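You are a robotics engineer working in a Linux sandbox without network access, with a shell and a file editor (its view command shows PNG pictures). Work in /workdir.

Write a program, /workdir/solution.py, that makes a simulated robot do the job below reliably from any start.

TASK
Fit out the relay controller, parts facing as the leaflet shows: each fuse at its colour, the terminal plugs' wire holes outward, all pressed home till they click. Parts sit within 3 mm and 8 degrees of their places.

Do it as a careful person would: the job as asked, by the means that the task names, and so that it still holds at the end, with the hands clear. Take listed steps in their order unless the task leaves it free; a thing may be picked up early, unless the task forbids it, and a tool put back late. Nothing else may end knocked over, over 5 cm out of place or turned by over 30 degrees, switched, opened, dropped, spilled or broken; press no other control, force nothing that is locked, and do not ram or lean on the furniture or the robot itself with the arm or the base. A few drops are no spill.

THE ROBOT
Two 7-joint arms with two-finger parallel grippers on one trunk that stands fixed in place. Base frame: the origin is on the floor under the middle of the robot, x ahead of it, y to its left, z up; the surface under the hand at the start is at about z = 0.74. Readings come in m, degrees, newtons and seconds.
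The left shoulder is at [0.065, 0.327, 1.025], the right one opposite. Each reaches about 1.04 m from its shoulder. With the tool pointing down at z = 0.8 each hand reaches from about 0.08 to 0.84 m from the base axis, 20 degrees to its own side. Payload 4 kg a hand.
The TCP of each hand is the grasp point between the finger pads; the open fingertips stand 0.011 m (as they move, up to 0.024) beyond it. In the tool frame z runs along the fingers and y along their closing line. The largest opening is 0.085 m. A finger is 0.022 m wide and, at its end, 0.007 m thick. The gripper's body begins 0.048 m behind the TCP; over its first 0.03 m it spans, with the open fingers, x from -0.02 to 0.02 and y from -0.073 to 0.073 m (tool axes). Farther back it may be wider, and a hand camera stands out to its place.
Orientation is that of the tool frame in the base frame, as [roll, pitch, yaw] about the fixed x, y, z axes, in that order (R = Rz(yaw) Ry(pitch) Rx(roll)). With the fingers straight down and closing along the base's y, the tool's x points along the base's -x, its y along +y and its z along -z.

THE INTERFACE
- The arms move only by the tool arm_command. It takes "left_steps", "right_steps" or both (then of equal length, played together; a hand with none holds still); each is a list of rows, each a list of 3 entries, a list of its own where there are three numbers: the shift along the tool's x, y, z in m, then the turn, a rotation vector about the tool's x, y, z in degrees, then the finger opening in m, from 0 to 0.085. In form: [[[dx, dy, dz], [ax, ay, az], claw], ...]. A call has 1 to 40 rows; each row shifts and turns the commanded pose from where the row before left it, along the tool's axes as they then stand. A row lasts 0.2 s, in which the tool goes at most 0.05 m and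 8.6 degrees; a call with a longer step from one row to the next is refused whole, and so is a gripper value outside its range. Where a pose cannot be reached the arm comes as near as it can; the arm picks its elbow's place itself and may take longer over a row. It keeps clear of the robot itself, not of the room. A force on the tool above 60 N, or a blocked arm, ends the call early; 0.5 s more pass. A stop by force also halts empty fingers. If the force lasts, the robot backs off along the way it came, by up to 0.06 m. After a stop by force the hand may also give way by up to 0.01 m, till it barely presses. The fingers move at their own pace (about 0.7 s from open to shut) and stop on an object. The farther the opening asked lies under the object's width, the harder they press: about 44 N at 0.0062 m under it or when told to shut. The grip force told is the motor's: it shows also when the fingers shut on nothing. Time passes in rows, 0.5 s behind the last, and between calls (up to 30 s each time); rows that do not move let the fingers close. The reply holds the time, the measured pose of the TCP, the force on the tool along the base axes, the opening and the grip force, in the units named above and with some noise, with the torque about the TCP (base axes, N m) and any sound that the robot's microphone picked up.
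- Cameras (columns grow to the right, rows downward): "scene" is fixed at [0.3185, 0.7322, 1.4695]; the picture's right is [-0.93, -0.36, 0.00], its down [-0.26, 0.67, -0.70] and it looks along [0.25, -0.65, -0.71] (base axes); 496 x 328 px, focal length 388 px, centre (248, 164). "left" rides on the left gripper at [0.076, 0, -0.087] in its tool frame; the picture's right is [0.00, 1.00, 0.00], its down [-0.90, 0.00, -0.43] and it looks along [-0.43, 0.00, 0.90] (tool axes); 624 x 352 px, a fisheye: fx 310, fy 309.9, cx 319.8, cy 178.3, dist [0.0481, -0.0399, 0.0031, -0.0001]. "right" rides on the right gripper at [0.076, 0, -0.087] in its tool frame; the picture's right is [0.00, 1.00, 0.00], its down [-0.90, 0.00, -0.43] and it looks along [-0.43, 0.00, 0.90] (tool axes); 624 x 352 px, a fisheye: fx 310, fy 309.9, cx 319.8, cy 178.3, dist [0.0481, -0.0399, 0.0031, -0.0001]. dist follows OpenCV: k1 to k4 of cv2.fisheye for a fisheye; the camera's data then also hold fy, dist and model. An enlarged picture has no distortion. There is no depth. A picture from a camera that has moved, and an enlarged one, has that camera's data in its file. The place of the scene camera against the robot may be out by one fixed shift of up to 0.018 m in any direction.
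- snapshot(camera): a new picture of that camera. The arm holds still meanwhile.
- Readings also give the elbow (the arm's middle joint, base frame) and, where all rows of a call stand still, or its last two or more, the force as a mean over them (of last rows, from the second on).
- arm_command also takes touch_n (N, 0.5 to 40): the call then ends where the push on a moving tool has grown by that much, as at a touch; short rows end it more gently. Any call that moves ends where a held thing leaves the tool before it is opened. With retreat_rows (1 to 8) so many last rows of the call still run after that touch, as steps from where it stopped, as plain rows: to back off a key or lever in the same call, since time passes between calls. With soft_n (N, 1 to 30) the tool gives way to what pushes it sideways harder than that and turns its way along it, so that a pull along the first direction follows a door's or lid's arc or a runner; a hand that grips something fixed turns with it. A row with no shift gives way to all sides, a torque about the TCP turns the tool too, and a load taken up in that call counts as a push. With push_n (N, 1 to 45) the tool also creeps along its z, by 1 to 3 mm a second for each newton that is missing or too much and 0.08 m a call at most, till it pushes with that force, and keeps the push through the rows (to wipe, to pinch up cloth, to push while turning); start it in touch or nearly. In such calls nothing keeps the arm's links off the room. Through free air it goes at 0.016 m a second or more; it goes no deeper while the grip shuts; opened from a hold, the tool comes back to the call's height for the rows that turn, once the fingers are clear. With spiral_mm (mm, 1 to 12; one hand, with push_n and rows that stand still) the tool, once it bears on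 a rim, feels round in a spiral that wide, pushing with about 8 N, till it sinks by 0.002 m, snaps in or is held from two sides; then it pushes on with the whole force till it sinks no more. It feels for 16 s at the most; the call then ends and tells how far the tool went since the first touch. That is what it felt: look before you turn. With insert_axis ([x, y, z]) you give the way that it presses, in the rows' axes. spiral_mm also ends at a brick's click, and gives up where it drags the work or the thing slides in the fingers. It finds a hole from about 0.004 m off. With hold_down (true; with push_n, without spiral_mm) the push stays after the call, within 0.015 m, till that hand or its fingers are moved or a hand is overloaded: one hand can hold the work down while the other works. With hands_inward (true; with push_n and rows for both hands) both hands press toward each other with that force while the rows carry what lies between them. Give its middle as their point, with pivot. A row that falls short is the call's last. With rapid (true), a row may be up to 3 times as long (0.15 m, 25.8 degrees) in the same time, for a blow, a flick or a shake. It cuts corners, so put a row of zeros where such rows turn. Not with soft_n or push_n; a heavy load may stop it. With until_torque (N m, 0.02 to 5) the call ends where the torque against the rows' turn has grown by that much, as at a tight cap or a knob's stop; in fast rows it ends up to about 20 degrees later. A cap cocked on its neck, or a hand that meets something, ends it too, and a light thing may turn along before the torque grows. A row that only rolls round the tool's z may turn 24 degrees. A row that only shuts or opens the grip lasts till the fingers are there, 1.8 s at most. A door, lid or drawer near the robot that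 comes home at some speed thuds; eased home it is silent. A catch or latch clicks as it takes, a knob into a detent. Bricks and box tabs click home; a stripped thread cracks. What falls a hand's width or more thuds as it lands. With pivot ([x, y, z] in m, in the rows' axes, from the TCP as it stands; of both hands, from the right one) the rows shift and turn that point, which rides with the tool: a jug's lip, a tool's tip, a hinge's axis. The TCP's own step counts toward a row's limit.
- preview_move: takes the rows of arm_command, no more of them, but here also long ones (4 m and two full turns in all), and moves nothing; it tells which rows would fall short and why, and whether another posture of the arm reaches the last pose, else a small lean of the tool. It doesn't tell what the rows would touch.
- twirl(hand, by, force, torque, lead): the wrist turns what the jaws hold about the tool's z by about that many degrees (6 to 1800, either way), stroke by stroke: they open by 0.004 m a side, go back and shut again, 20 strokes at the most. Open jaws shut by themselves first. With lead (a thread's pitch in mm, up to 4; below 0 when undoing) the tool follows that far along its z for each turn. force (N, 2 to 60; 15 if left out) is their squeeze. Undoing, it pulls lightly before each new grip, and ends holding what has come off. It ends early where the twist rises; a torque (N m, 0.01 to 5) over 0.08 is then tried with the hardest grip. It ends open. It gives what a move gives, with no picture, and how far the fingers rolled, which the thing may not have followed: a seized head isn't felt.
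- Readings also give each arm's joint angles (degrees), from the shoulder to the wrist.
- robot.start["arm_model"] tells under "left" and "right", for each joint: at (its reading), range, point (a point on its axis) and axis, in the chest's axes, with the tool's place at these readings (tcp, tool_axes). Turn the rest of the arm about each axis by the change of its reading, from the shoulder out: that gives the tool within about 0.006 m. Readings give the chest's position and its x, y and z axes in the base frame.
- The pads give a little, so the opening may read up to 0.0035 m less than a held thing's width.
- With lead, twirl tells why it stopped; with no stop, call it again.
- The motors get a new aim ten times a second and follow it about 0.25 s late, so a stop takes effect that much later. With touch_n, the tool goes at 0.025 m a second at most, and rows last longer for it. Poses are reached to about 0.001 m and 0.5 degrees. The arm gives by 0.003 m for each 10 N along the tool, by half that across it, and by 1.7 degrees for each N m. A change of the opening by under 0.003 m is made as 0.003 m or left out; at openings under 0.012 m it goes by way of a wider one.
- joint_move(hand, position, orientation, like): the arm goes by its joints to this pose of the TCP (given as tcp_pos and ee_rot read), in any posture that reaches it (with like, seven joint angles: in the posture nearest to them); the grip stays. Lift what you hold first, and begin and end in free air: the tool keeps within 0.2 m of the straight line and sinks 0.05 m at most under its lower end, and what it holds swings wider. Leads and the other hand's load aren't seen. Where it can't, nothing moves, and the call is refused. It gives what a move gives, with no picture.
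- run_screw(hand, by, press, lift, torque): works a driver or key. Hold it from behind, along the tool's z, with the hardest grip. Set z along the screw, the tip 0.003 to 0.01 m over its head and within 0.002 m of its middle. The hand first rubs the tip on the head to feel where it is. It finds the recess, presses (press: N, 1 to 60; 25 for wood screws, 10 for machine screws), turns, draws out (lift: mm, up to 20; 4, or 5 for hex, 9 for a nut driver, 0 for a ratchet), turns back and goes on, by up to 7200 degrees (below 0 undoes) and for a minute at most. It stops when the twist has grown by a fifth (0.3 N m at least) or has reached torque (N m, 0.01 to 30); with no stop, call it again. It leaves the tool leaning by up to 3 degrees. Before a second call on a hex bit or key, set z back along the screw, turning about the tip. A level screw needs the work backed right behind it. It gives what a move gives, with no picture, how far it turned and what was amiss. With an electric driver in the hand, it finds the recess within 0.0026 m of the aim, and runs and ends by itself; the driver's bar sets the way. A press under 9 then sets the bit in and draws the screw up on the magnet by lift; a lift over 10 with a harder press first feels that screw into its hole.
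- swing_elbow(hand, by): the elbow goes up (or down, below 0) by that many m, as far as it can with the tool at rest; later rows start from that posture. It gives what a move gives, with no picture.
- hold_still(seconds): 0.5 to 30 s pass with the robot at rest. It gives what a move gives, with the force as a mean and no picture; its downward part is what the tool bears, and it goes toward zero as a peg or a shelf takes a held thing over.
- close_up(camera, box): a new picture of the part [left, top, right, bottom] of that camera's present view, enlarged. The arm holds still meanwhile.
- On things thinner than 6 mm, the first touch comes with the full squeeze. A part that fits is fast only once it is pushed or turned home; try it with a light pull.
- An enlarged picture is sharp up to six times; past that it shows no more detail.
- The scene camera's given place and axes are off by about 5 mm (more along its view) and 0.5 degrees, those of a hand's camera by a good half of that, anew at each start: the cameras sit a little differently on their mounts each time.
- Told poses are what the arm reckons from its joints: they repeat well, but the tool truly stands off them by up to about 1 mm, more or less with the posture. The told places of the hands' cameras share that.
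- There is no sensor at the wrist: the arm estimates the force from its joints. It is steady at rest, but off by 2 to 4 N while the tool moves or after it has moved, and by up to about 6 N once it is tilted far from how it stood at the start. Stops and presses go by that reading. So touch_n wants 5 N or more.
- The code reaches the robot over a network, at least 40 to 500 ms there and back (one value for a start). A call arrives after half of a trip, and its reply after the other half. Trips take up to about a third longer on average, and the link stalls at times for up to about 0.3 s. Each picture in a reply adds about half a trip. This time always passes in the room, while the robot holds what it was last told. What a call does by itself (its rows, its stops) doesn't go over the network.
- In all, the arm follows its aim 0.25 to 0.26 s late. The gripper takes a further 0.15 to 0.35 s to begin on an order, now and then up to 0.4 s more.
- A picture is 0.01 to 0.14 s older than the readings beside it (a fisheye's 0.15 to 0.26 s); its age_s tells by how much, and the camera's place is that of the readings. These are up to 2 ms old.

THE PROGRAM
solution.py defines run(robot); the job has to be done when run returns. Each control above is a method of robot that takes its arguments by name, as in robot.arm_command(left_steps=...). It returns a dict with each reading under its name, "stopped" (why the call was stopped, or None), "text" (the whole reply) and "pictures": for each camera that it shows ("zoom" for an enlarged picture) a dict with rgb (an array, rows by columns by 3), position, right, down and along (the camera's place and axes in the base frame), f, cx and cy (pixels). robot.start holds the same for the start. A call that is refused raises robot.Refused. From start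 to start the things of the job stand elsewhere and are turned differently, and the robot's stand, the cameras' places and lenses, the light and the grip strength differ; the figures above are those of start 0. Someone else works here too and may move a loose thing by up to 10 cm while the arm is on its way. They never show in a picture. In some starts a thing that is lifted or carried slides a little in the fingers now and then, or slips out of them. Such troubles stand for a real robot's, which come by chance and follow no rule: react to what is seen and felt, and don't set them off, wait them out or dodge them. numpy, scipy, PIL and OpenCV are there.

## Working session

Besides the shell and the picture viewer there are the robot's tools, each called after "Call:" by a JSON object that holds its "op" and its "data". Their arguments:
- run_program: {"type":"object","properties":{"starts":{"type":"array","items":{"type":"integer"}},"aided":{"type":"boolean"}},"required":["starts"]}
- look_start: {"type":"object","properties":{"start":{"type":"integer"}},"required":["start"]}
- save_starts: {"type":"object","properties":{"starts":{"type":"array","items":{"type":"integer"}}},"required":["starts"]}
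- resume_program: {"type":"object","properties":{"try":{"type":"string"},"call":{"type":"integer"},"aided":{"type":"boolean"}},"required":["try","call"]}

Start 0 reads:
time: 0.0
left_tcp_pos: [0.4243, 0.3402, 1.0657]
left_ee_rot: [-180.0, 0.1, -179.9]
left_force: [0.0, 0.0, 0.0]
left_ft_torque: [0.0, 0.0, 0.0]
left_gripper_width: 0.0851
left_finger_force: 0.2
left_joint angles: [119.3, -40.9, 76.1, 96.1, 39.7, 94.3, 136.1]
left_elbow: [0.2018, 0.5609, 1.347]
right_tcp_pos: [0.5293, -0.1228, 1.0281]
right_ee_rot: [-180.0, 0.1, -180.0]
right_force: [0.0, 0.0, 0.0]
right_ft_torque: [0.0, 0.0, 0.0]
right_gripper_width: 0.0851
right_finger_force: 0.1
right_joint angles: [4.1, 33.3, -36.1, 70.4, 19.1, 82.1, 141.9]
right_elbow: [0.2881, -0.3201, 1.3791]
chest position: [-0.0001, 0.0002, 1.0248]
chest axes: [[1.0, 0.0, 0.0], [0.0, 1.0, 0.0], [0.0, 0.0, 1.0]]
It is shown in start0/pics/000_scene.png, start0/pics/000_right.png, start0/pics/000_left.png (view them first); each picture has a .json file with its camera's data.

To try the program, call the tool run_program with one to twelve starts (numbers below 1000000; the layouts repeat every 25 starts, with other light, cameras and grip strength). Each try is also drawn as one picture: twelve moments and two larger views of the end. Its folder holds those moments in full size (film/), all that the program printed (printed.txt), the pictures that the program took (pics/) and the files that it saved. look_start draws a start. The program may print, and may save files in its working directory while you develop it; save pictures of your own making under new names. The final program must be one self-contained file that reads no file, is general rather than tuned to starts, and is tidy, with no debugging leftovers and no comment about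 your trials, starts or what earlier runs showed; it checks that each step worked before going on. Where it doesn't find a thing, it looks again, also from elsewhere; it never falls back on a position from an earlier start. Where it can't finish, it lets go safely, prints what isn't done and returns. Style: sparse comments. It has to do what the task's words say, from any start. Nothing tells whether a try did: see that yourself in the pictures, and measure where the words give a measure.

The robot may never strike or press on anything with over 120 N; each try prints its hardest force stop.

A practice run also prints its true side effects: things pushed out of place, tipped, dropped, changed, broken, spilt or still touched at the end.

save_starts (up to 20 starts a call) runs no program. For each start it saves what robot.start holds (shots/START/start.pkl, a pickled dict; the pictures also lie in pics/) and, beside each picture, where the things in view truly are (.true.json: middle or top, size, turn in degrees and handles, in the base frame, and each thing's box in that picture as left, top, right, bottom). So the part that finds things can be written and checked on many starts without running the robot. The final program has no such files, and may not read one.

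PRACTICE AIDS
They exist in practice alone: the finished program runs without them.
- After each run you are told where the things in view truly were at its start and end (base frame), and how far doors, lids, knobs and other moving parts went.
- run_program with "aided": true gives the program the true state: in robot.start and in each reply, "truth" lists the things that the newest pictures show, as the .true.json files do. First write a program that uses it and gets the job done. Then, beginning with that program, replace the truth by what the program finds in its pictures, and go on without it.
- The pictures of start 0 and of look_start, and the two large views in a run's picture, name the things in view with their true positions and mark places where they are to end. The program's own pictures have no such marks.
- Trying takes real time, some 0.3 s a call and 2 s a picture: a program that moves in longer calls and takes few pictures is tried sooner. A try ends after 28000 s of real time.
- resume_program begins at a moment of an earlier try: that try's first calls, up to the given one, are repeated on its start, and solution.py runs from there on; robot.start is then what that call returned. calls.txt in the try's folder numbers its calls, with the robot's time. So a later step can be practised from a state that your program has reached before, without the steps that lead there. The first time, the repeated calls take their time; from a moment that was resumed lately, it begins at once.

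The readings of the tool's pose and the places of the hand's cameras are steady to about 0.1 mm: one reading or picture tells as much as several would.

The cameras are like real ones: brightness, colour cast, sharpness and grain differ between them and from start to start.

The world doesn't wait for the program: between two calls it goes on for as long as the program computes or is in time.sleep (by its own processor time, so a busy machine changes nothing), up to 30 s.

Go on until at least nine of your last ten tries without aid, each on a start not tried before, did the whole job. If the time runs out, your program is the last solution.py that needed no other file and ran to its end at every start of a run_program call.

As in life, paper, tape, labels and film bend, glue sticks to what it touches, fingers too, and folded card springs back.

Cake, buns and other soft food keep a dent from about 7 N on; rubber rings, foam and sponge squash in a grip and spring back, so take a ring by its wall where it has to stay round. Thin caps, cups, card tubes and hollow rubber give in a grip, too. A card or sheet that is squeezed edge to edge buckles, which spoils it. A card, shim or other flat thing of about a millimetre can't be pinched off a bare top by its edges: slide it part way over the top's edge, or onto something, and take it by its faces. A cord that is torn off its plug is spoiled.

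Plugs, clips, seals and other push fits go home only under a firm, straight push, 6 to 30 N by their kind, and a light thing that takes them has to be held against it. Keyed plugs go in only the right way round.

```bash
cd /workdir; ls -laR . | head -50; cat start0/pics/*.json; nproc; free -g; python3 -c "import cv2, numpy, scipy; print(cv2.__version__, numpy.__version__, scipy.__version__)"
```

```text
.:
total 16
drwxr-xr-x  4 agent agent 4096 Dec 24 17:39 .
drwxr-xr-x 22 root  root  4096 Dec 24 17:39 ..
drwxr-xr-x  2 agent agent 4096 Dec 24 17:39 pics
drwxr-xr-x  3 agent agent 4096 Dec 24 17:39 start0

./pics:
total 8
drwxr-xr-x 2 agent agent 4096 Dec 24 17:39 .
drwxr-xr-x 4 agent agent 4096 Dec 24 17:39 ..

./start0:
total 12
drwxr-xr-x 3 agent agent 4096 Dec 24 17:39 .
drwxr-xr-x 4 agent agent 4096 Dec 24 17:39 ..
drwxr-xr-x 2 agent agent 4096 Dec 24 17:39 pics

./start0/pics:
total 844
drwxr-xr-x 2 agent agent   4096 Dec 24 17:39 .
drwxr-xr-x 3 agent agent   4096 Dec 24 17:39 ..
-rw-r--r-- 1 agent agent    271 Jan  1  1970 000_left.json
-rw-r--r-- 1 agent agent 276500 Jan  1  1970 000_left.png
-rw-r--r-- 1 agent agent    272 Jan  1  1970 000_right.json
-rw-r--r-- 1 agent agent 297032 Jan  1  1970 000_right.png
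-rw-r--r-- 1 agent agent    197 Jan  1  1970 000_scene.json
-rw-r--r-- 1 agent agent 263939 Jan  1  1970 000_scene.png
{"position": [0.3474, 0.3395, 1.1527], "right": [-0.0018, 1.0, -0.0006], "down": [0.9014, 0.0018, 0.433], "along": [0.433, 0.0003, -0.9014], "f": 310.0, "cx": 319.8, "cy": 178.3, "fy": 309.9, "dist": [0.0481, -0.0399, 0.0031, -0.0001], "model": "fisheye", "age_s": 0.185}{"position": [0.4527, -0.1223, 1.1159], "right": [-0.0011, 1.0, 0.0001], "down": [0.9018, 0.001, 0.4322], "along": [0.4322, 0.0005, -0.9018], "f": 310.0, "cx": 319.8, "cy": 178.3, "fy": 309.9, "dist": [0.0481, -0.0399, 0.0031, -0.0001], "model": "fisheye", "age_s": 0.224}{"position": [0.3185, 0.7322, 1.4695], "right": [-0.9331, -0.3597, 0.0], "down": [-0.2565, 0.6654, -0.701], "along": [0.2522, -0.6541, -0.7132], "f": 388.4, "cx": 248.0, "cy": 164.0, "age_s": 0.05}2
               total        used        free      shared  buff/cache   available
Mem:               3           0           3           0           0           3
Swap:              0           0           0
4.12.0 2.3.5 1.16.1
```

View /workdir/start0/pics/000_scene.png

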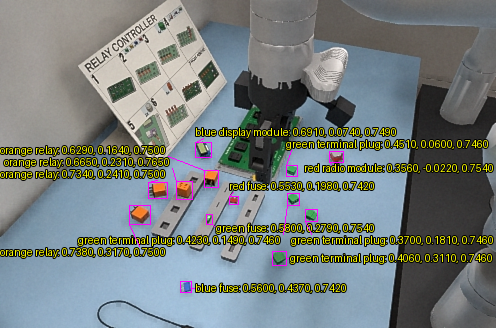

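View /workdir/start0/pics/000_right.png

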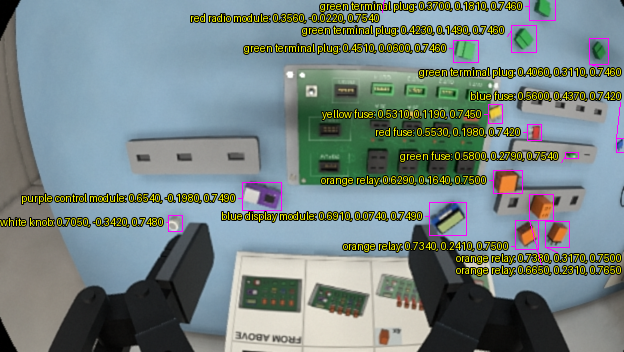

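View /workdir/start0/pics/000_left.png

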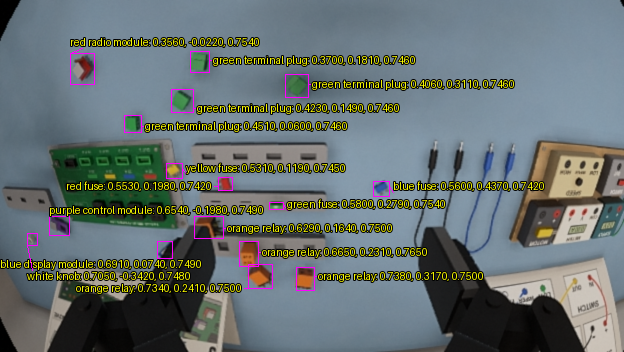

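Call:
{"op": "save_starts", "data": {"starts": [0,1,2,3,4,5,6,7,8,9,10,11]}}

```text
shots/0: start.pkl, pics/000_scene.true.json, pics/000_right.true.json, pics/000_left.true.json
shots/1: start.pkl, pics/000_scene.true.json, pics/000_right.true.json, pics/000_left.true.json
shots/2: start.pkl, pics/000_scene.true.json, pics/000_right.true.json, pics/000_left.true.json
shots/3: start.pkl, pics/000_scene.true.json, pics/000_right.true.json, pics/000_left.true.json
shots/4: start.pkl, pics/000_scene.true.json, pics/000_right.true.json, pics/000_left.true.json
shots/5: start.pkl, pics/000_scene.true.json, pics/000_right.true.json, pics/000_left.true.json
shots/6: start.pkl, pics/000_scene.true.json, pics/000_right.true.json, pics/000_left.true.json
shots/7: start.pkl, pics/000_scene.true.json, pics/000_right.true.json, pics/000_left.true.json
shots/8: start.pkl, pics/000_scene.true.json, pics/000_right.true.json, pics/000_left.true.json
shots/9: start.pkl, pics/000_scene.true.json, pics/000_right.true.json, pics/000_left.true.json
shots/10: start.pkl, pics/000_scene.true.json, pics/000_right.true.json, pics/000_left.true.json
shots/11: start.pkl, pics/000_scene.true.json, pics/000_right.true.json, pics/000_left.true.json
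```

```bash
cd /workdir; ls -R shots/0; for c in scene right left; do echo $c; cat shots/0/pics/000_$c.true.json; echo; done; python3 -c "
import pickle
d=pickle.load(open('shots/0/start.pkl','rb'))
for k,v in d.items():
    if k=='pictures':
        for c,p in v.items(): print(c,{a:(b.shape if a=='rgb' else b) for a,b in p.items()})
    else: print(k,':',v)
"
```

```text
shots/0:
pics
start.pkl

shots/0/pics:
000_left.json
000_left.png
000_left.true.json
000_right.json
000_right.png
000_right.true.json
000_scene.json
000_scene.png
000_scene.true.json
scene
{"time_s": 0.0, "things": [{"name": "red fuse", "centre": [0.553, 0.198, 0.742], "size": [0.019, 0.006, 0.019], "yaw": -171.0, "tilt": 87, "foot_top_z": [0.739, 0.746], "box": [229, 196, 238, 204]}, {"name": "blue fuse", "centre": [0.56, 0.437, 0.742], "size": [0.019, 0.006, 0.019], "yaw": -57.0, "tilt": 87, "foot_top_z": [0.739, 0.746], "box": [180, 281, 191, 292]}, {"name": "yellow fuse", "centre": [0.531, 0.119, 0.745], "size": [0.019, 0.006, 0.019], "yaw": -63.0, "tilt": 87, "foot_top_z": [0.742, 0.749]}, {"name": "green fuse", "centre": [0.58, 0.279, 0.754], "size": [0.019, 0.006, 0.019], "yaw": -90.0, "tilt": 0, "foot_top_z": [0.744, 0.763], "box": [206, 214, 212, 224]}, {"name": "green terminal plug", "centre": [0.406, 0.311, 0.746], "size": [0.021, 0.013, 0.022], "yaw": 138.0, "tilt": 90, "foot_top_z": [0.74, 0.753], "box": [272, 251, 286, 265]}, {"name": "green terminal plug", "centre": [0.37, 0.181, 0.746], "size": [0.021, 0.013, 0.022], "yaw": 78.0, "tilt": 90, "foot_top_z": [0.74, 0.753], "box": [305, 209, 317, 221]}, {"name": "green terminal plug", "centre": [0.423, 0.149, 0.746], "size": [0.021, 0.013, 0.022], "yaw": -127.0, "tilt": 90, "foot_top_z": [0.74, 0.753], "box": [287, 193, 299, 205]}, {"name":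 "green terminal plug", "centre": [0.451, 0.06, 0.746], "size": [0.021, 0.013, 0.022], "yaw": 172.0, "tilt": 90, "foot_top_z": [0.74, 0.753], "box": [286, 165, 297, 176]}, {"name": "blue display module", "centre": [0.691, 0.074, 0.749], "size": [0.048, 0.03, 0.019], "yaw": 132.0, "tilt": 0, "foot_top_z": [0.74, 0.759], "box": [195, 142, 211, 157]}, {"name": "purple control module", "centre": [0.654, -0.198, 0.749], "size": [0.05, 0.028, 0.019], "yaw": 71.0, "tilt": 0, "foot_top_z": [0.74, 0.759]}, {"name": "red radio module", "centre": [0.356, -0.022, 0.754], "size": [0.03, 0.028, 0.029], "yaw": 125.0, "tilt": 0, "foot_top_z": [0.74, 0.769], "box": [329, 151, 343, 162]}, {"name": "white knob", "centre": [0.705, -0.342, 0.748], "size": [0.019, 0.019, 0.016], "yaw": 163.0, "tilt": 0, "foot_top_z": [0.74, 0.756]}, {"name": "orange relay", "centre": [0.738, 0.317, 0.75], "size": [0.021, 0.027, 0.04], "yaw": 171.0, "tilt": 90, "foot_top_z": [0.74, 0.761], "box": [129, 205, 150, 224]}, {"name": "orange relay", "centre": [0.734, 0.241, 0.75], "size": [0.021, 0.027, 0.04], "yaw": -145.0, "tilt": 90, "foot_top_z": [0.74, 0.761], "box": [148, 182, 167, 198]}, {"name": "orange relay", "centre": [0.665, 0.231, 0.765], "size": [0.021, 0.027, 0.04], "yaw": -90.0, "tilt": 0, "foot_top_z": [0.745, 0.785], "box": [176, 181, 192, 199]}, {"name": "orange relay", "centre": [0.629, 0.164, 0.75], "size": [0.021, 0.027, 0.04], "yaw": -88.0, "tilt": 90, "foot_top_z": [0.74, 0.761], "box": [204, 170, 218, 187]}]}
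right
{"time_s": 0.0, "things": [{"name": "red fuse", "centre": [0.553, 0.198, 0.742], "size": [0.019, 0.006, 0.019], "yaw": -171.0, "tilt": 87, "foot_top_z": [0.739, 0.746], "box": [527, 124, 541, 140]}, {"name": "blue fuse", "centre": [0.56, 0.437, 0.742], "size": [0.019, 0.006, 0.019], "yaw": -57.0, "tilt": 87, "foot_top_z": [0.739, 0.746], "box": [616, 138, 624, 152]}, {"name": "yellow fuse", "centre": [0.531, 0.119, 0.745], "size": [0.019, 0.006, 0.019], "yaw": -63.0, "tilt": 87, "foot_top_z": [0.742, 0.749], "box": [488, 104, 502, 123]}, {"name": "green fuse", "centre": [0.58, 0.279, 0.754], "size": [0.019, 0.006, 0.019], "yaw": -90.0, "tilt": 0, "foot_top_z": [0.744, 0.763], "box": [565, 152, 578, 158]}, {"name": "green terminal plug", "centre": [0.406, 0.311, 0.746], "size": [0.021, 0.013, 0.022], "yaw": 138.0, "tilt": 90, "foot_top_z": [0.74, 0.753], "box": [589, 38, 608, 64]}, {"name": "green terminal plug", "centre": [0.37, 0.181, 0.746], "size": [0.021, 0.013, 0.022], "yaw": 78.0, "tilt": 90, "foot_top_z": [0.74, 0.753], "box": [529, -6, 555, 20]}, {"name": "green terminal plug", "centre": [0.423, 0.149, 0.746], "size": [0.021, 0.013, 0.022], "yaw": -127.0, "tilt": 90, "foot_top_z": [0.74, 0.753], "box": [511, 25, 536, 52]}, {"name": "green terminal plug", "centre": [0.451, 0.06, 0.746], "size": [0.021, 0.013, 0.022], "yaw": 172.0, "tilt": 90, "foot_top_z": [0.74, 0.753], "box": [453, 40, 478, 62]}, {"name": "blue display module", "centre": [0.691, 0.074, 0.749], "size": [0.048, 0.03, 0.019], "yaw": 132.0, "tilt": 0, "foot_top_z": [0.74, 0.759], "box": [429, 202, 466, 235]}, {"name": "purple control module", "centre": [0.654, -0.198, 0.749], "size": [0.05, 0.028, 0.019], "yaw": 71.0, "tilt": 0, "foot_top_z": [0.74, 0.759], "box": [242, 182, 281, 210]}, {"name":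 "red radio module", "centre": [0.356, -0.022, 0.754], "size": [0.03, 0.028, 0.029], "yaw": 125.0, "tilt": 0, "foot_top_z": [0.74, 0.769], "box": [386, -54, 424, -16]}, {"name": "white knob", "centre": [0.705, -0.342, 0.748], "size": [0.019, 0.019, 0.016], "yaw": 163.0, "tilt": 0, "foot_top_z": [0.74, 0.756], "box": [168, 215, 182, 231]}, {"name": "orange relay", "centre": [0.738, 0.317, 0.75], "size": [0.021, 0.027, 0.04], "yaw": 171.0, "tilt": 90, "foot_top_z": [0.74, 0.761], "box": [545, 221, 569, 247]}, {"name": "orange relay", "centre": [0.734, 0.241, 0.75], "size": [0.021, 0.027, 0.04], "yaw": -145.0, "tilt": 90, "foot_top_z": [0.74, 0.761], "box": [515, 220, 538, 249]}, {"name": "orange relay", "centre": [0.665, 0.231, 0.765], "size": [0.021, 0.027, 0.04], "yaw": -90.0, "tilt": 0, "foot_top_z": [0.745, 0.785], "box": [529, 194, 553, 220]}, {"name": "orange relay", "centre": [0.629, 0.164, 0.75], "size": [0.021, 0.027, 0.04], "yaw": -88.0, "tilt": 90, "foot_top_z": [0.74, 0.761], "box": [493, 170, 522, 193]}]}
left
{"time_s": 0.0, "things": [{"name": "red fuse", "centre": [0.553, 0.198, 0.742], "size": [0.019, 0.006, 0.019], "yaw": -171.0, "tilt": 87, "foot_top_z": [0.739, 0.746], "box": [218, 177, 232, 190]}, {"name": "blue fuse", "centre": [0.56, 0.437, 0.742], "size": [0.019, 0.006, 0.019], "yaw": -57.0, "tilt": 87, "foot_top_z": [0.739, 0.746], "box": [373, 181, 389, 196]}, {"name": "yellow fuse", "centre": [0.531, 0.119, 0.745], "size": [0.019, 0.006, 0.019], "yaw": -63.0, "tilt": 87, "foot_top_z": [0.742, 0.749], "box": [166, 163, 182, 178]}, {"name": "green fuse", "centre": [0.58, 0.279, 0.754], "size": [0.019, 0.006, 0.019], "yaw": -90.0, "tilt": 0, "foot_top_z": [0.744, 0.763], "box": [269, 202, 283, 209]}, {"name": "green terminal plug", "centre": [0.406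, 0.311, 0.746], "size": [0.021, 0.013, 0.022], "yaw": 138.0, "tilt": 90, "foot_top_z": [0.74, 0.753], "box": [285, 74, 308, 97]}, {"name": "green terminal plug", "centre": [0.37, 0.181, 0.746], "size": [0.021, 0.013, 0.022], "yaw": 78.0, "tilt": 90, "foot_top_z": [0.74, 0.753], "box": [190, 51, 209, 72]}, {"name": "green terminal plug", "centre": [0.423, 0.149, 0.746], "size": [0.021, 0.013, 0.022], "yaw": -127.0, "tilt": 90, "foot_top_z": [0.74, 0.753], "box": [171, 89, 193, 112]}, {"name": "green terminal plug", "centre": [0.451, 0.06, 0.746], "size": [0.021, 0.013, 0.022], "yaw": 172.0, "tilt": 90, "foot_top_z": [0.74, 0.753], "box": [124, 115, 141, 132]}, {"name": "blue display module", "centre": [0.691, 0.074, 0.749], "size": [0.048, 0.03, 0.019], "yaw": 132.0, "tilt": 0, "foot_top_z": [0.74, 0.759], "box": [157, 241, 172, 258]}, {"name": "purple control module", "centre": [0.654, -0.198, 0.749], "size": [0.05, 0.028, 0.019], "yaw": 71.0, "tilt": 0, "foot_top_z": [0.74, 0.759], "box": [49, 216, 69, 235]}, {"name": "red radio module", "centre": [0.356, -0.022, 0.754], "size": [0.03, 0.028, 0.029], "yaw": 125.0, "tilt": 0, "foot_top_z": [0.74, 0.769], "box": [70, 53, 94, 84]}, {"name": "white knob", "centre": [0.705, -0.342, 0.748], "size": [0.019, 0.019, 0.016], "yaw": 163.0, "tilt": 0, "foot_top_z": [0.74, 0.756], "box": [27, 233, 37, 245]}, {"name": "orange relay", "centre": [0.738, 0.317, 0.75], "size": [0.021, 0.027, 0.04], "yaw": 171.0, "tilt": 90, "foot_top_z": [0.74, 0.761], "box": [296, 267, 314, 290]}, {"name": "orange relay", "centre": [0.734, 0.241, 0.75], "size": [0.021, 0.027, 0.04], "yaw": -145.0, "tilt": 90, "foot_top_z": [0.74, 0.761], "box": [248, 264, 272, 288]}, {"name": "orange relay", "centre": [0.665, 0.231, 0.765], "size": [0.021, 0.027, 0.04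], "yaw": -90.0, "tilt": 0, "foot_top_z": [0.745, 0.785], "box": [239, 241, 258, 266]}, {"name": "orange relay", "centre": [0.629, 0.164, 0.75], "size": [0.021, 0.027, 0.04], "yaw": -88.0, "tilt": 90, "foot_top_z": [0.74, 0.761], "box": [194, 216, 223, 238]}]}
stopped : None
text : time: 0.0
left_tcp_pos: [0.4243, 0.3402, 1.0657]
left_ee_rot: [-180.0, 0.1, -179.9]
left_force: [0.0, 0.0, 0.0]
left_ft_torque: [0.0, 0.0, 0.0]
left_gripper_width: 0.0851
left_finger_force: 0.2
left_joint angles: [119.3, -40.9, 76.1, 96.1, 39.7, 94.3, 136.1]
left_elbow: [0.2018, 0.5609, 1.347]
right_tcp_pos: [0.5293, -0.1228, 1.0281]
right_ee_rot: [-180.0, 0.1, -180.0]
right_force: [0.0, 0.0, 0.0]
right_ft_torque: [0.0, 0.0, 0.0]
right_gripper_width: 0.0851
right_finger_force: 0.1
right_joint angles: [4.1, 33.3, -36.1, 70.4, 19.1, 82.1, 141.9]
right_elbow: [0.2881, -0.3201, 1.3791]
chest position: [-0.0001, 0.0002, 1.0248]
chest axes: [[1.0, 0.0, 0.0], [0.0, 1.0, 0.0], [0.0, 0.0, 1.0]]
time : 0.0
left_tcp_pos : [0.4243, 0.3402, 1.0657]
left_ee_rot : [-180.0, 0.1, -179.9]
left_force : [0.0, 0.0, 0.0]
left_ft_torque : [0.0, 0.0, 0.0]
left_gripper_width : 0.0851
left_finger_force : 0.2
left_joint angles : [119.3, -40.9, 76.1, 96.1, 39.7, 94.3, 136.1]
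left_elbow : [0.2018, 0.5609, 1.347]
right_tcp_pos : [0.5293, -0.1228, 1.0281]
right_ee_rot : [-180.0, 0.1, -180.0]
right_force : [0.0, 0.0, 0.0]
right_ft_torque : [0.0, 0.0, 0.0]
right_gripper_width : 0.0851
right_finger_force : 0.1
right_joint angles : [4.1, 33.3, -36.1, 70.4, 19.1, 82.1, 141.9]
right_elbow : [0.2881, -0.3201, 1.3791]
chest position : [-0.0001, 0.0002, 1.0248]
chest axes : [[1.0, 0.0, 0.0], [0.0, 1.0, 0.0], [0.0, 0.0, 1.0]]
scene {'position': array([0.3185, 0.7322, 1.4695]), 'right': array([-0.9331, -0.3597,  0.    ]), 'down': array([-0.2565,  0.6654, -0.701 ]), 'along': array([ 0.2522, -0.6541, -0.7132]), 'f': 388.4, 'cx': 248.0, 'cy': 164.0, 'age_s': 0.05, 'rgb': (328, 496, 3)}
right {'position': array([ 0.4527, -0.1223,  1.1159]), 'right': array([-1.1e-03,  1.0e+00,  1.0e-04]), 'down': array([0.9018, 0.001 , 0.4322]), 'along': array([ 4.322e-01,  5.000e-04, -9.018e-01]), 'f': 310.0, 'cx': 319.8, 'cy': 178.3, 'fy': 309.9, 'dist': array([ 0.0481, -0.0399,  0.0031, -0.0001]), 'model': 'fisheye', 'age_s': 0.224, 'rgb': (352, 624, 3)}
left {'position': array([0.3474, 0.3395, 1.1527]), 'right': array([-1.8e-03,  1.0e+00, -6.0e-04]), 'down': array([0.9014, 0.0018, 0.433 ]), 'along': array([ 4.330e-01,  3.000e-04, -9.014e-01]), 'f': 310.0, 'cx': 319.8, 'cy': 178.3, 'fy': 309.9, 'dist': array([ 0.0481, -0.0399,  0.0031, -0.0001]), 'model': 'fisheye', 'age_s': 0.185, 'rgb': (352, 624, 3)}
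arm_model : {'left': {'at': [119.33, -40.89, 76.05, 96.05, 39.67, 94.33, 136.07], 'range': [[-175.0, 175.0], [-126.0, 126.0], [-175.0, 175.0], [2.0, 145.0], [-175.0, 175.0], [-117.0, 117.0], [-175.0, 175.0]], 'point': [[0.06, 0.33, -0.1284], [0.0647, 0.3274, 0.0], [0.1377, 0.4443, 0.159], [0.2015, 0.5611, 0.3221], [0.3477, 0.4137, 0.3423], [0.4238, 0.3404, 0.3504], [0.424, 0.3403, 0.183]], 'axis': [[0.0, 0.0, -1.0], [0.8718, -0.4898, 0.0], [0.3207, 0.5707, 0.7559], [0.5695, 0.5216, -0.6353], [0.7188, -0.6909, 0.0772], [0.6929, 0.7211, 0.0014], [0.0022, -0.0001, -1.0]], 'slides': [False, False, False, False, False, False, False], 'tcp': [0.4243, 0.3403, 0.0409], 'tool_axes': [[-1.0, -0.0013, -0.0022], [-0.0013, 1.0, -0.0001], [0.0022, -0.0001, -1.0]]}, 'right': {'at': [4.07, 33.27, -36.1, 70.37, 19.07, 82.08, 141.89], 'range': [[-175.0, 175.0], [-126.0, 126.0], [-175.0, 175.0], [2.0, 145.0], [-175.0, 175.0], [-117.0, 117.0], [-175.0, 175.0]], 'point': [[0.06, -0.33, -0.1284], [0.0604, -0.3354, 0.0], [0.176, -0.3335, 0.1759], [0.2876, -0.3204, 0.3538], [0.4465, -0.188, 0.3274], [0.5289, -0.123, 0.3129], [0.529, -0.1228, 0.1455]], 'axis': [[0.0, 0.0, 1.0], [-0.071, 0.9975, 0.0], [-0.5473, -0.0389, -0.8361], [-0.5487, 0.771, 0.3233], [-0.7791, -0.6118, 0.1367], [-0.6177, 0.7864, -0.0004], [-0.0011, -0.0004, 1.0]], 'slides': [False, False, False, False, False, False, False], 'tcp': [0.5291, -0.1228, 0.0034], 'tool_axes': [[-1.0, -0.0007, -0.0011], [-0.0007, 1.0, 0.0004], [0.0011, 0.0004, -1.0]]}}
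```

Call:
{"op": "save_starts", "data": {"starts": [12,13,14,15,16,17,18,19,20,21,22,23,24]}}

```text
shots/12: start.pkl, pics/000_scene.true.json, pics/000_right.true.json, pics/000_left.true.json
shots/13: start.pkl, pics/000_scene.true.json, pics/000_right.true.json, pics/000_left.true.json
shots/14: start.pkl, pics/000_scene.true.json, pics/000_right.true.json, pics/000_left.true.json
shots/15: start.pkl, pics/000_scene.true.json, pics/000_right.true.json, pics/000_left.true.json
shots/16: start.pkl, pics/000_scene.true.json, pics/000_right.true.json, pics/000_left.true.json
shots/17: start.pkl, pics/000_scene.true.json, pics/000_right.true.json, pics/000_left.true.json
shots/18: start.pkl, pics/000_scene.true.json, pics/000_right.true.json, pics/000_left.true.json
shots/19: start.pkl, pics/000_scene.true.json, pics/000_right.true.json, pics/000_left.true.json
shots/20: start.pkl, pics/000_scene.true.json, pics/000_right.true.json, pics/000_left.true.json
shots/21: start.pkl, pics/000_scene.true.json, pics/000_right.true.json, pics/000_left.true.json
shots/22: start.pkl, pics/000_scene.true.json, pics/000_right.true.json, pics/000_left.true.json
shots/23: start.pkl, pics/000_scene.true.json, pics/000_right.true.json, pics/000_left.true.json
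shots/24: start.pkl, pics/000_scene.true.json, pics/000_right.true.json, pics/000_left.true.json
```

```bash
cd /workdir; mkdir -p v; cat > mont.py <<'E'
import pickle,numpy as np,cv2,sys
def load(s): return pickle.load(open(f'shots/{s}/start.pkl','rb'))
for g in range(0,25,4):
    rows=[]
    for s in range(g,min(g+4,25)):
        d=load(s); P=d['pictures']
        sc=np.zeros((352,496,3),np.uint8); sc[:328]=P['scene']['rgb']
        r=np.hstack([sc,P['right']['rgb'],P['left']['rgb']]).copy()
        cv2.putText(r,str(s),(5,345),0,0.7,(255,255,0),2)
        rows.append(r)
        print(s,d['left_tcp_pos'],d['left_ee_rot'],d['right_tcp_pos'],d['right_ee_rot'],d['chest position'],P['scene']['position'], list(P))
    cv2.imwrite(f'v/m{g}.png',np.vstack(rows)[:,:,::-1])
E
python3 mont.py
```

```text
0 [0.4243, 0.3402, 1.0657] [-180.0, 0.1, -179.9] [0.5293, -0.1228, 1.0281] [-180.0, 0.1, -180.0] [-0.0001, 0.0002, 1.0248] [0.3185 0.7322 1.4695] ['scene', 'right', 'left']
1 [0.5085, 0.3664, 1.0315] [-180.0, 0.0, -180.0] [0.531, -0.1152, 0.994] [180.0, -0.1, 179.9] [-0.0, 0.0002, 1.0247] [0.0273 0.5586 1.3461] ['scene', 'right', 'left']
2 [0.547, 0.3095, 0.9972] [179.9, 0.1, -180.0] [0.5243, -0.143, 1.0323] [-180.0, 0.0, 179.9] [-0.0, 0.0, 1.0249] [ 0.3916 -0.6804  1.4493] ['scene', 'right', 'left']
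3 [0.4937, 0.3757, 1.0798] [180.0, 0.0, 180.0] [0.4457, -0.1134, 1.0526] [-180.0, 0.0, 180.0] [-0.0001, 0.0001, 1.025] [0.0881 0.4728 1.4819] ['scene', 'right', 'left']
4 [0.4773, 0.3228, 1.0083] [179.9, 0.0, -180.0] [0.4539, -0.0722, 1.054] [-180.0, 0.0, 180.0] [-0.0001, -0.0001, 1.0247] [0.3225 0.9542 1.6819] ['scene', 'right', 'left']
5 [0.4867, 0.3953, 0.9977] [180.0, 0.0, 180.0] [0.535, -0.0931, 1.0158] [-180.0, 0.1, -180.0] [-0.0001, -0.0001, 1.025] [0.0448 0.6169 1.4735] ['scene', 'right', 'left']
6 [0.4222, 0.1827, 1.0775] [-180.0, 0.1, 180.0] [0.4126, -0.2029, 1.0826] [-180.0, 0.0, 179.7] [-0.0, 0.0, 1.0248] [ 0.0676 -0.6391  1.3747] ['scene', 'right', 'left']
7 [0.5074, 0.1925, 1.0078] [180.0, -0.1, -179.9] [0.4221, -0.1826, 1.0785] [179.9, 0.1, 180.0] [-0.0, -0.0002, 1.025] [ 0.3969 -0.0095  1.7649] ['scene', 'right', 'left']
8 [0.4749, 0.4093, 1.0325] [-180.0, 0.0, -180.0] [0.5382, -0.0756, 1.0204] [180.0, 0.1, 180.0] [0.0001, -0.0002, 1.0247] [0.1488 0.6062 1.4212] ['scene', 'right', 'left']
9 [0.4597, 0.2899, 1.051] [-180.0, 0.0, 180.0] [0.5284, -0.1258, 0.9919] [179.9, 0.0, -179.9] [-0.0001, 0.0, 1.0249] [0.1823 0.0126 1.7764] ['scene', 'right', 'left']
10 [0.5479, 0.3056, 0.9969] [180.0, 0.1, 180.0] [0.3736, -0.049, 1.049] [180.0, 0.0, 179.9] [-0.0, -0.0, 1.0248] [ 0.1046 -0.7461  1.8571] ['scene', 'right', 'left']
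11 [0.5025, 0.2077, 1.0197] [-180.0, 0.0, 180.0] [0.5077, -0.1941, 1.044] [-180.0, 0.1, -180.0] [0.0001, 0.0, 1.0246] [ 0.2454 -0.6958  1.3804] ['scene', 'right', 'left']
12 [0.4604, 0.2898, 1.0766] [-180.0, 0.2, 180.0] [0.5366, -0.0893, 0.99] [180.0, 0.1, 180.0] [0.0, 0.0, 1.0247] [ 0.1618 -0.8012  1.3745] ['scene', 'right', 'left']
13 [0.4809, 0.2529, 1.0161] [180.0, 0.0, 180.0] [0.5237, -0.144, 1.0269] [179.9, 0.0, -179.9] [0.0001, -0.0001, 1.025] [-0.0436 -0.8774  1.1497] ['scene', 'right', 'left']
14 [0.5033, 0.3739, 1.0939] [-180.0, 0.1, 179.9] [0.5318, -0.1133, 0.9905] [180.0, 0.0, 179.9] [0.0001, 0.0001, 1.0248] [ 0.2678 -0.6717  1.4655] ['scene', 'right', 'left']
15 [0.4691, 0.273, 1.0861] [-180.0, 0.0, 180.0] [0.4497, -0.0953, 1.0801] [-180.0, -0.1, 180.0] [-0.0001, -0.0, 1.0248] [0.2807 0.7467 1.466 ] ['scene', 'right', 'left']
16 [0.4492, 0.0976, 1.0397] [-180.0, 0.0, -179.9] [0.4231, -0.1806, 1.0645] [-180.0, 0.1, 179.9] [0.0, 0.0002, 1.0248] [ 0.0688 -0.7251  1.6187] ['scene', 'right', 'left']
17 [0.4917, 0.2305, 1.0488] [180.0, 0.0, -180.0] [0.4518, -0.0844, 1.0848] [-180.0, 0.0, 179.9] [-0.0001, -0.0, 1.0246] [0.1406 0.7195 1.2668] ['scene', 'right', 'left']
18 [0.4622, 0.2867, 1.0321] [-179.9, 0.1, -179.9] [0.4295, -0.1639, 1.0805] [180.0, 0.0, 180.0] [-0.0002, 0.0, 1.025] [ 0.3826 -0.7859  1.4113] ['scene', 'right', 'left']
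19 [0.4594, 0.2894, 1.0874] [180.0, -0.1, 179.9] [0.5194, -0.1597, 1.0399] [-180.0, 0.0, -180.0] [0.0001, 0.0001, 1.0248] [ 0.167 -0.694  1.382] ['scene', 'right', 'left']
20 [0.4726, 0.2674, 1.0741] [-180.0, 0.0, 179.9] [0.5137, -0.1774, 1.0215] [-180.0, 0.0, 180.0] [0.0001, -0.0001, 1.025] [0.4126 0.7338 1.4169] ['scene', 'right', 'left']
21 [0.5013, 0.209, 1.0398] [-180.0, 0.0, 180.0] [0.4344, -0.1505, 1.0662] [-180.0, 0.1, 180.0] [-0.0001, 0.0001, 1.0248] [ 0.0456 -0.7232  1.3641] ['scene', 'right', 'left']
22 [0.4971, 0.2202, 1.0388] [-179.9, 0.2, -180.0] [0.5254, -0.1364, 1.0027] [-179.9, 0.0, -180.0] [0.0002, -0.0001, 1.025] [0.1251 1.1488 1.1081] ['scene', 'right', 'left']
23 [0.5377, 0.3616, 0.9894] [180.0, 0.1, 179.9] [0.4518, -0.0858, 1.0536] [-179.9, 0.2, -179.9] [-0.0, 0.0, 1.0248] [0.2496 0.0045 1.8021] ['scene', 'right', 'left']
24 [0.4879, 0.2395, 1.0303] [-180.0, -0.1, -179.7] [0.4236, -0.1793, 1.0893] [-180.0, 0.0, 179.9] [0.0, -0.0, 1.025] [0.3871 0.5966 1.5123] ['scene', 'right', 'left']
```

View /workdir/v/m0.png

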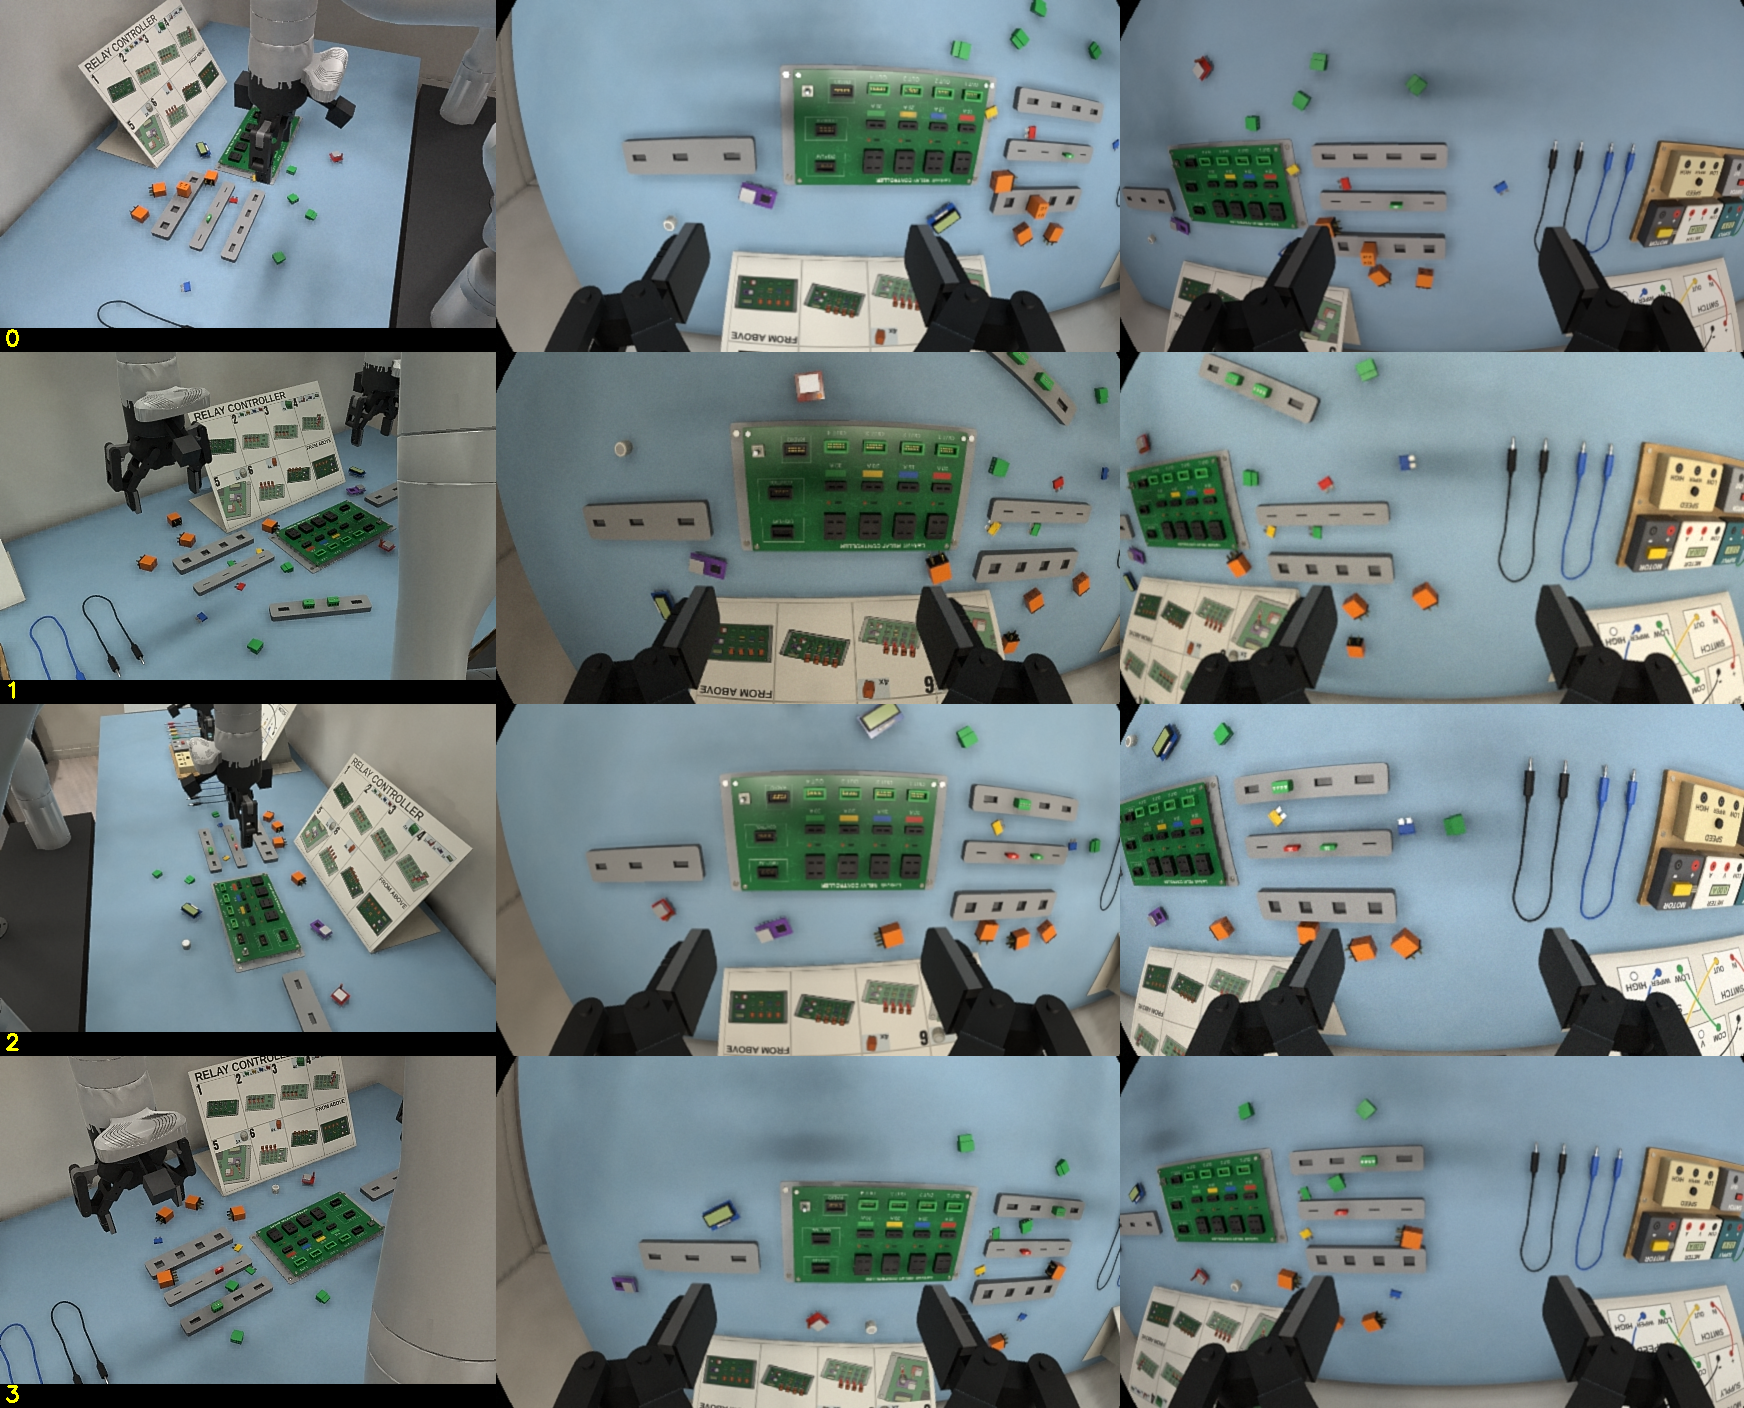

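View /workdir/v/m4.png

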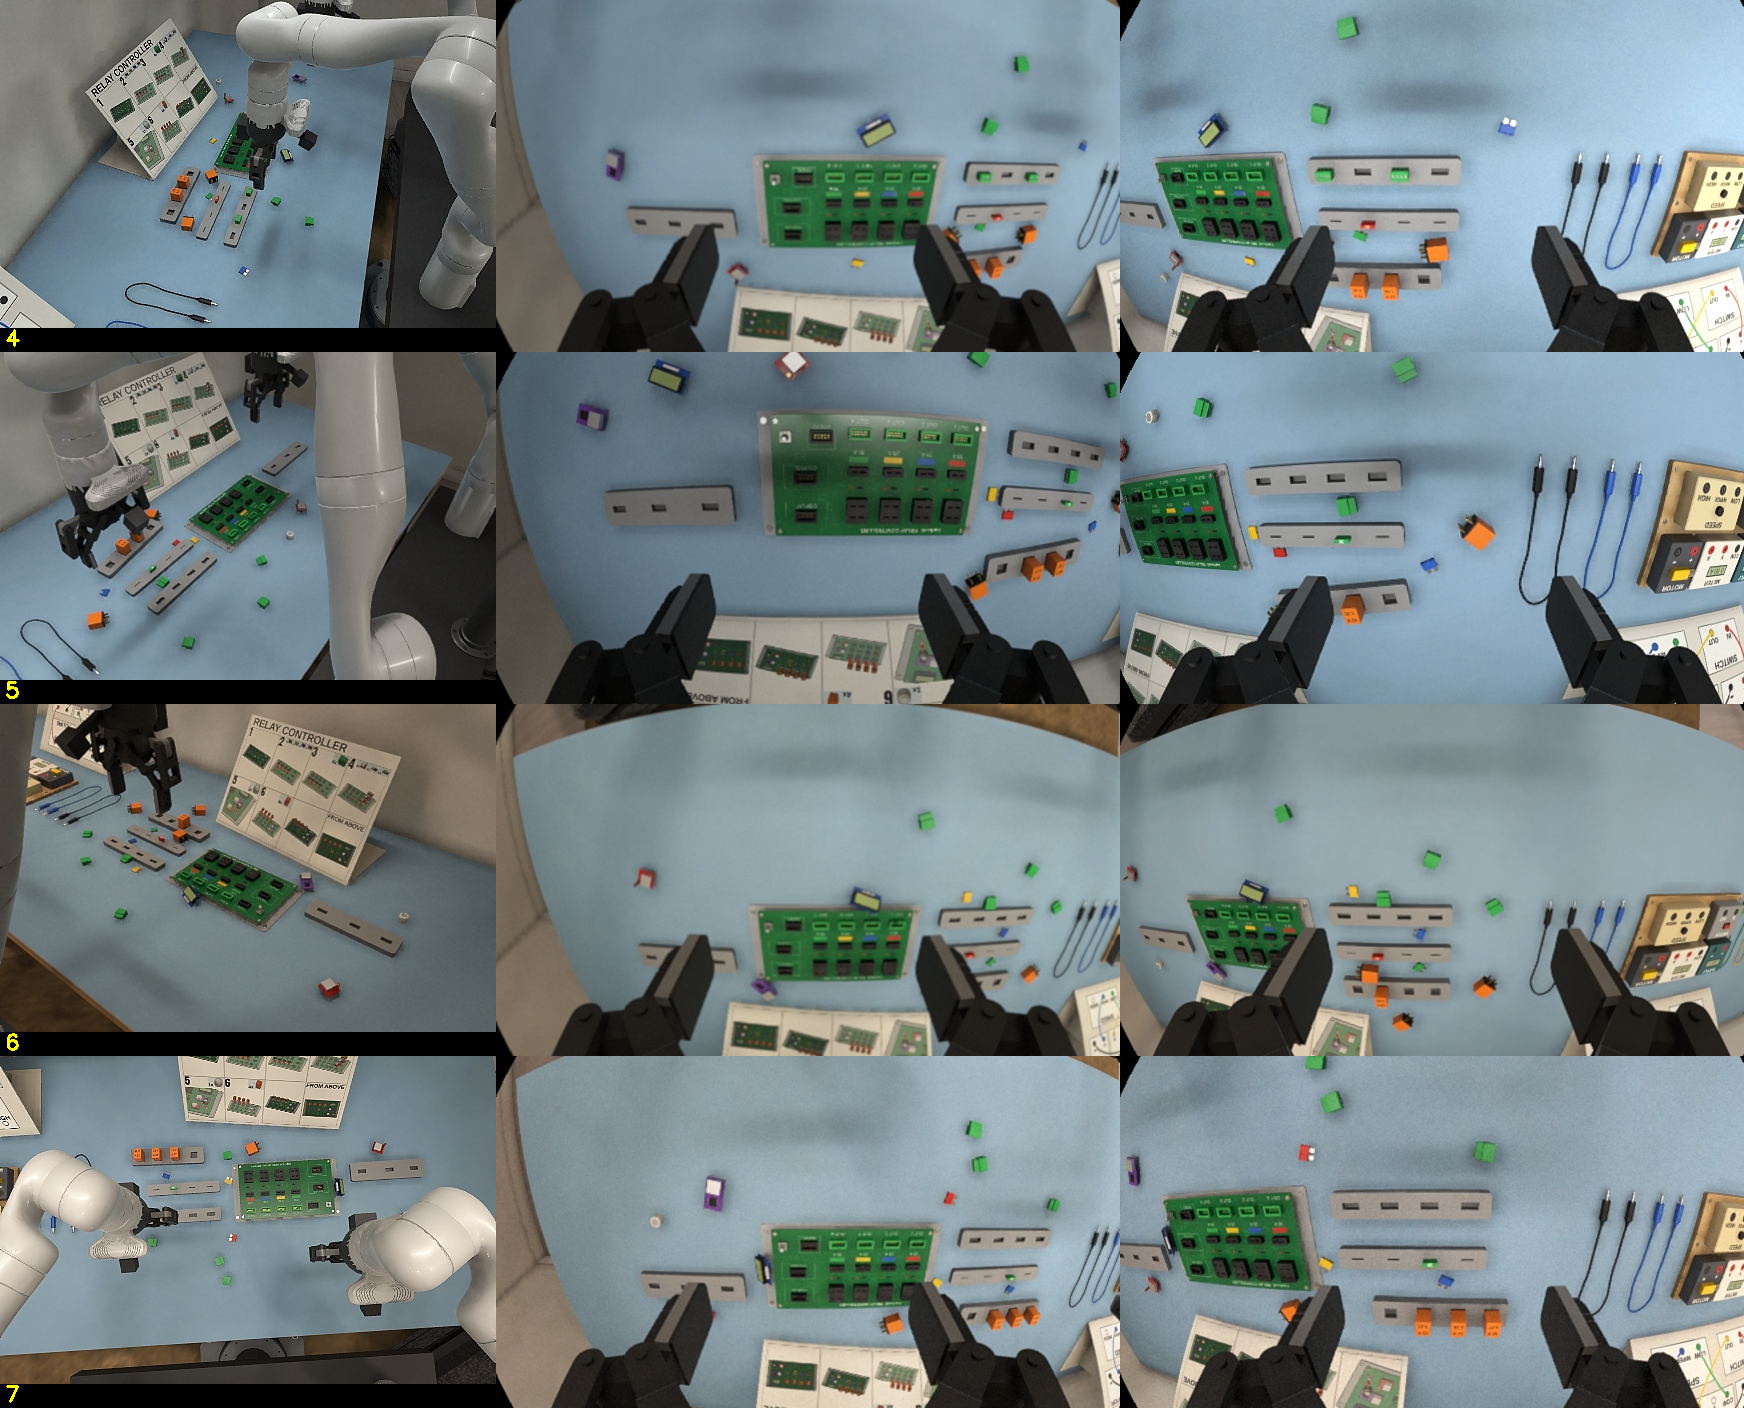

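```bash
cd /workdir; cat > lst.py <<'E'
import json,glob,collections
C=collections.defaultdict(list)
for s in range(25):
    T={}
    for c in ['scene','left','right']:
        for t in json.load(open(f'shots/{s}/pics/000_{c}.true.json'))['things']:
            T[(t['name'],tuple(t['centre']))]=t
    for t in T.values(): C[t['name'] if 'fuse' not in t['name'] else 'fuse'].append((s,t))
import numpy as np
for n,L in C.items():
    P=np.array([t['centre'] for s,t in L])
    print(n,len(L),P.min(0),P.max(0))
    print('   ',sorted(collections.Counter((t['tilt'],round(t['centre'][2],3),tuple(t['size'])) for s,t in L).items()))
E
python3 lst.py
```

```text
fuse 100 [ 0.433 -0.012  0.742] [0.783 0.437 0.754]
    [((0, 0.754, (0.019, 0.006, 0.019)), 30), ((87, 0.742, (0.019, 0.006, 0.019)), 67), ((87, 0.745, (0.019, 0.006, 0.019)), 1), ((92, 0.743, (0.019, 0.006, 0.019)), 2)]
green terminal plug 100 [ 0.305 -0.083  0.746] [0.713 0.393 0.756]
    [((0, 0.756, (0.021, 0.013, 0.022)), 14), ((90, 0.746, (0.021, 0.013, 0.022)), 83), ((90, 0.748, (0.021, 0.013, 0.022)), 1), ((90, 0.749, (0.021, 0.013, 0.022)), 1), ((92, 0.749, (0.021, 0.013, 0.022)), 1)]
blue display module 25 [ 0.358 -0.584  0.749] [0.771 0.074 0.752]
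    [((0, 0.749, (0.048, 0.03, 0.019)), 20), ((10, 0.751, (0.048, 0.03, 0.019)), 1), ((38, 0.749, (0.048, 0.03, 0.019)), 3), ((50, 0.752, (0.048, 0.03, 0.019)), 1)]
purple control module 25 [ 0.357 -0.5    0.749] [ 0.803 -0.02   0.754]
    [((0, 0.749, (0.05, 0.028, 0.019)), 22), ((1, 0.754, (0.05, 0.028, 0.019)), 1), ((40, 0.749, (0.05, 0.028, 0.019)), 2)]
red radio module 25 [ 0.336 -0.481  0.753] [ 0.744 -0.022  0.759]
    [((0, 0.754, (0.03, 0.028, 0.029)), 22), ((0, 0.759, (0.03, 0.028, 0.029)), 2), ((40, 0.753, (0.03, 0.028, 0.029)), 1)]
white knob 25 [ 0.337 -0.675  0.748] [ 0.812 -0.011  0.748]
    [((0, 0.748, (0.019, 0.019, 0.016)), 25)]
orange relay 100 [ 0.572 -0.08   0.75 ] [0.906 0.437 0.765]
    [((0, 0.765, (0.021, 0.027, 0.04)), 27), ((88, 0.753, (0.021, 0.027, 0.04)), 1), ((90, 0.75, (0.021, 0.027, 0.04)), 69), ((90, 0.751, (0.021, 0.027, 0.04)), 2), ((93, 0.752, (0.021, 0.027, 0.04)), 1)]
```

```bash
cd /workdir; cat > solution.py <<'E'
import numpy as np, cv2, pickle, time
from scipy.spatial.transform import Rotation as Ro
def Rm(r): return Ro.from_euler('xyz',r,degrees=True).as_matrix()
class H:
    def __init__(s,robot):
        s.r=robot; s.last=robot.start
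        s.p={h:np.array(robot.start[h+'_tcp_pos']) for h in('left','right')}
        s.R={h:Rm(robot.start[h+'_ee_rot']) for h in('left','right')}
    def move(s,h,p,R,g=0.085,**k):
        p=np.array(p,float)
        rv=Ro.from_matrix(s.R[h].T@R).as_rotvec(degrees=True)
        n=int(max(1,np.ceil(np.linalg.norm(p-s.p[h])/0.04),np.ceil(np.linalg.norm(rv)/8)))
        rows=[];Rc=s.R[h]
        for i in range(n):
            rows.append([list(map(float,Rc.T@(p-s.p[h])/n)),list(map(float,rv/n)),g])
            Rc=Rc@Ro.from_rotvec(rv/n,degrees=True).as_matrix()
        t=time.time()
        o=s.r.arm_command(**{h+'_steps':rows},**k)
        print('move',time.time()-t,o['text'],list(o['pictures']))
        s.p[h]=p;s.R[h]=R
        return o
def run(robot):
    h=H(robot)
    D=Rm([180,0,180])
    h.move('right',[0.58,-0.02,1.0],Ro.from_euler('y',-35,degrees=True).as_matrix()@D)
    t=time.time();o=robot.snapshot(camera='right');print(time.time()-t,o['text'])
    for b in [[160,0,470,176],[160,88,470,264],[160,176,470,352]]:
        t=time.time();o=robot.close_up(camera='right',box=b);print(time.time()-t,o['text'],{k:(v.shape if k=='rgb' else v) for k,v in o['pictures']['zoom'].items()})
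    h.move('right',[0.55,-0.01,0.92],D)
    o=robot.snapshot(camera='right')
    for b in [[120,40,330,180],[300,40,510,180],[120,140,330,280],[300,140,510,280]]:
        t=time.time();o=robot.close_up(camera='right',box=b);print(time.time()-t,o['text'],{k:(v.shape if k=='rgb' else v) for k,v in o['pictures']['zoom'].items()})
E
```

```text
(no output)
```

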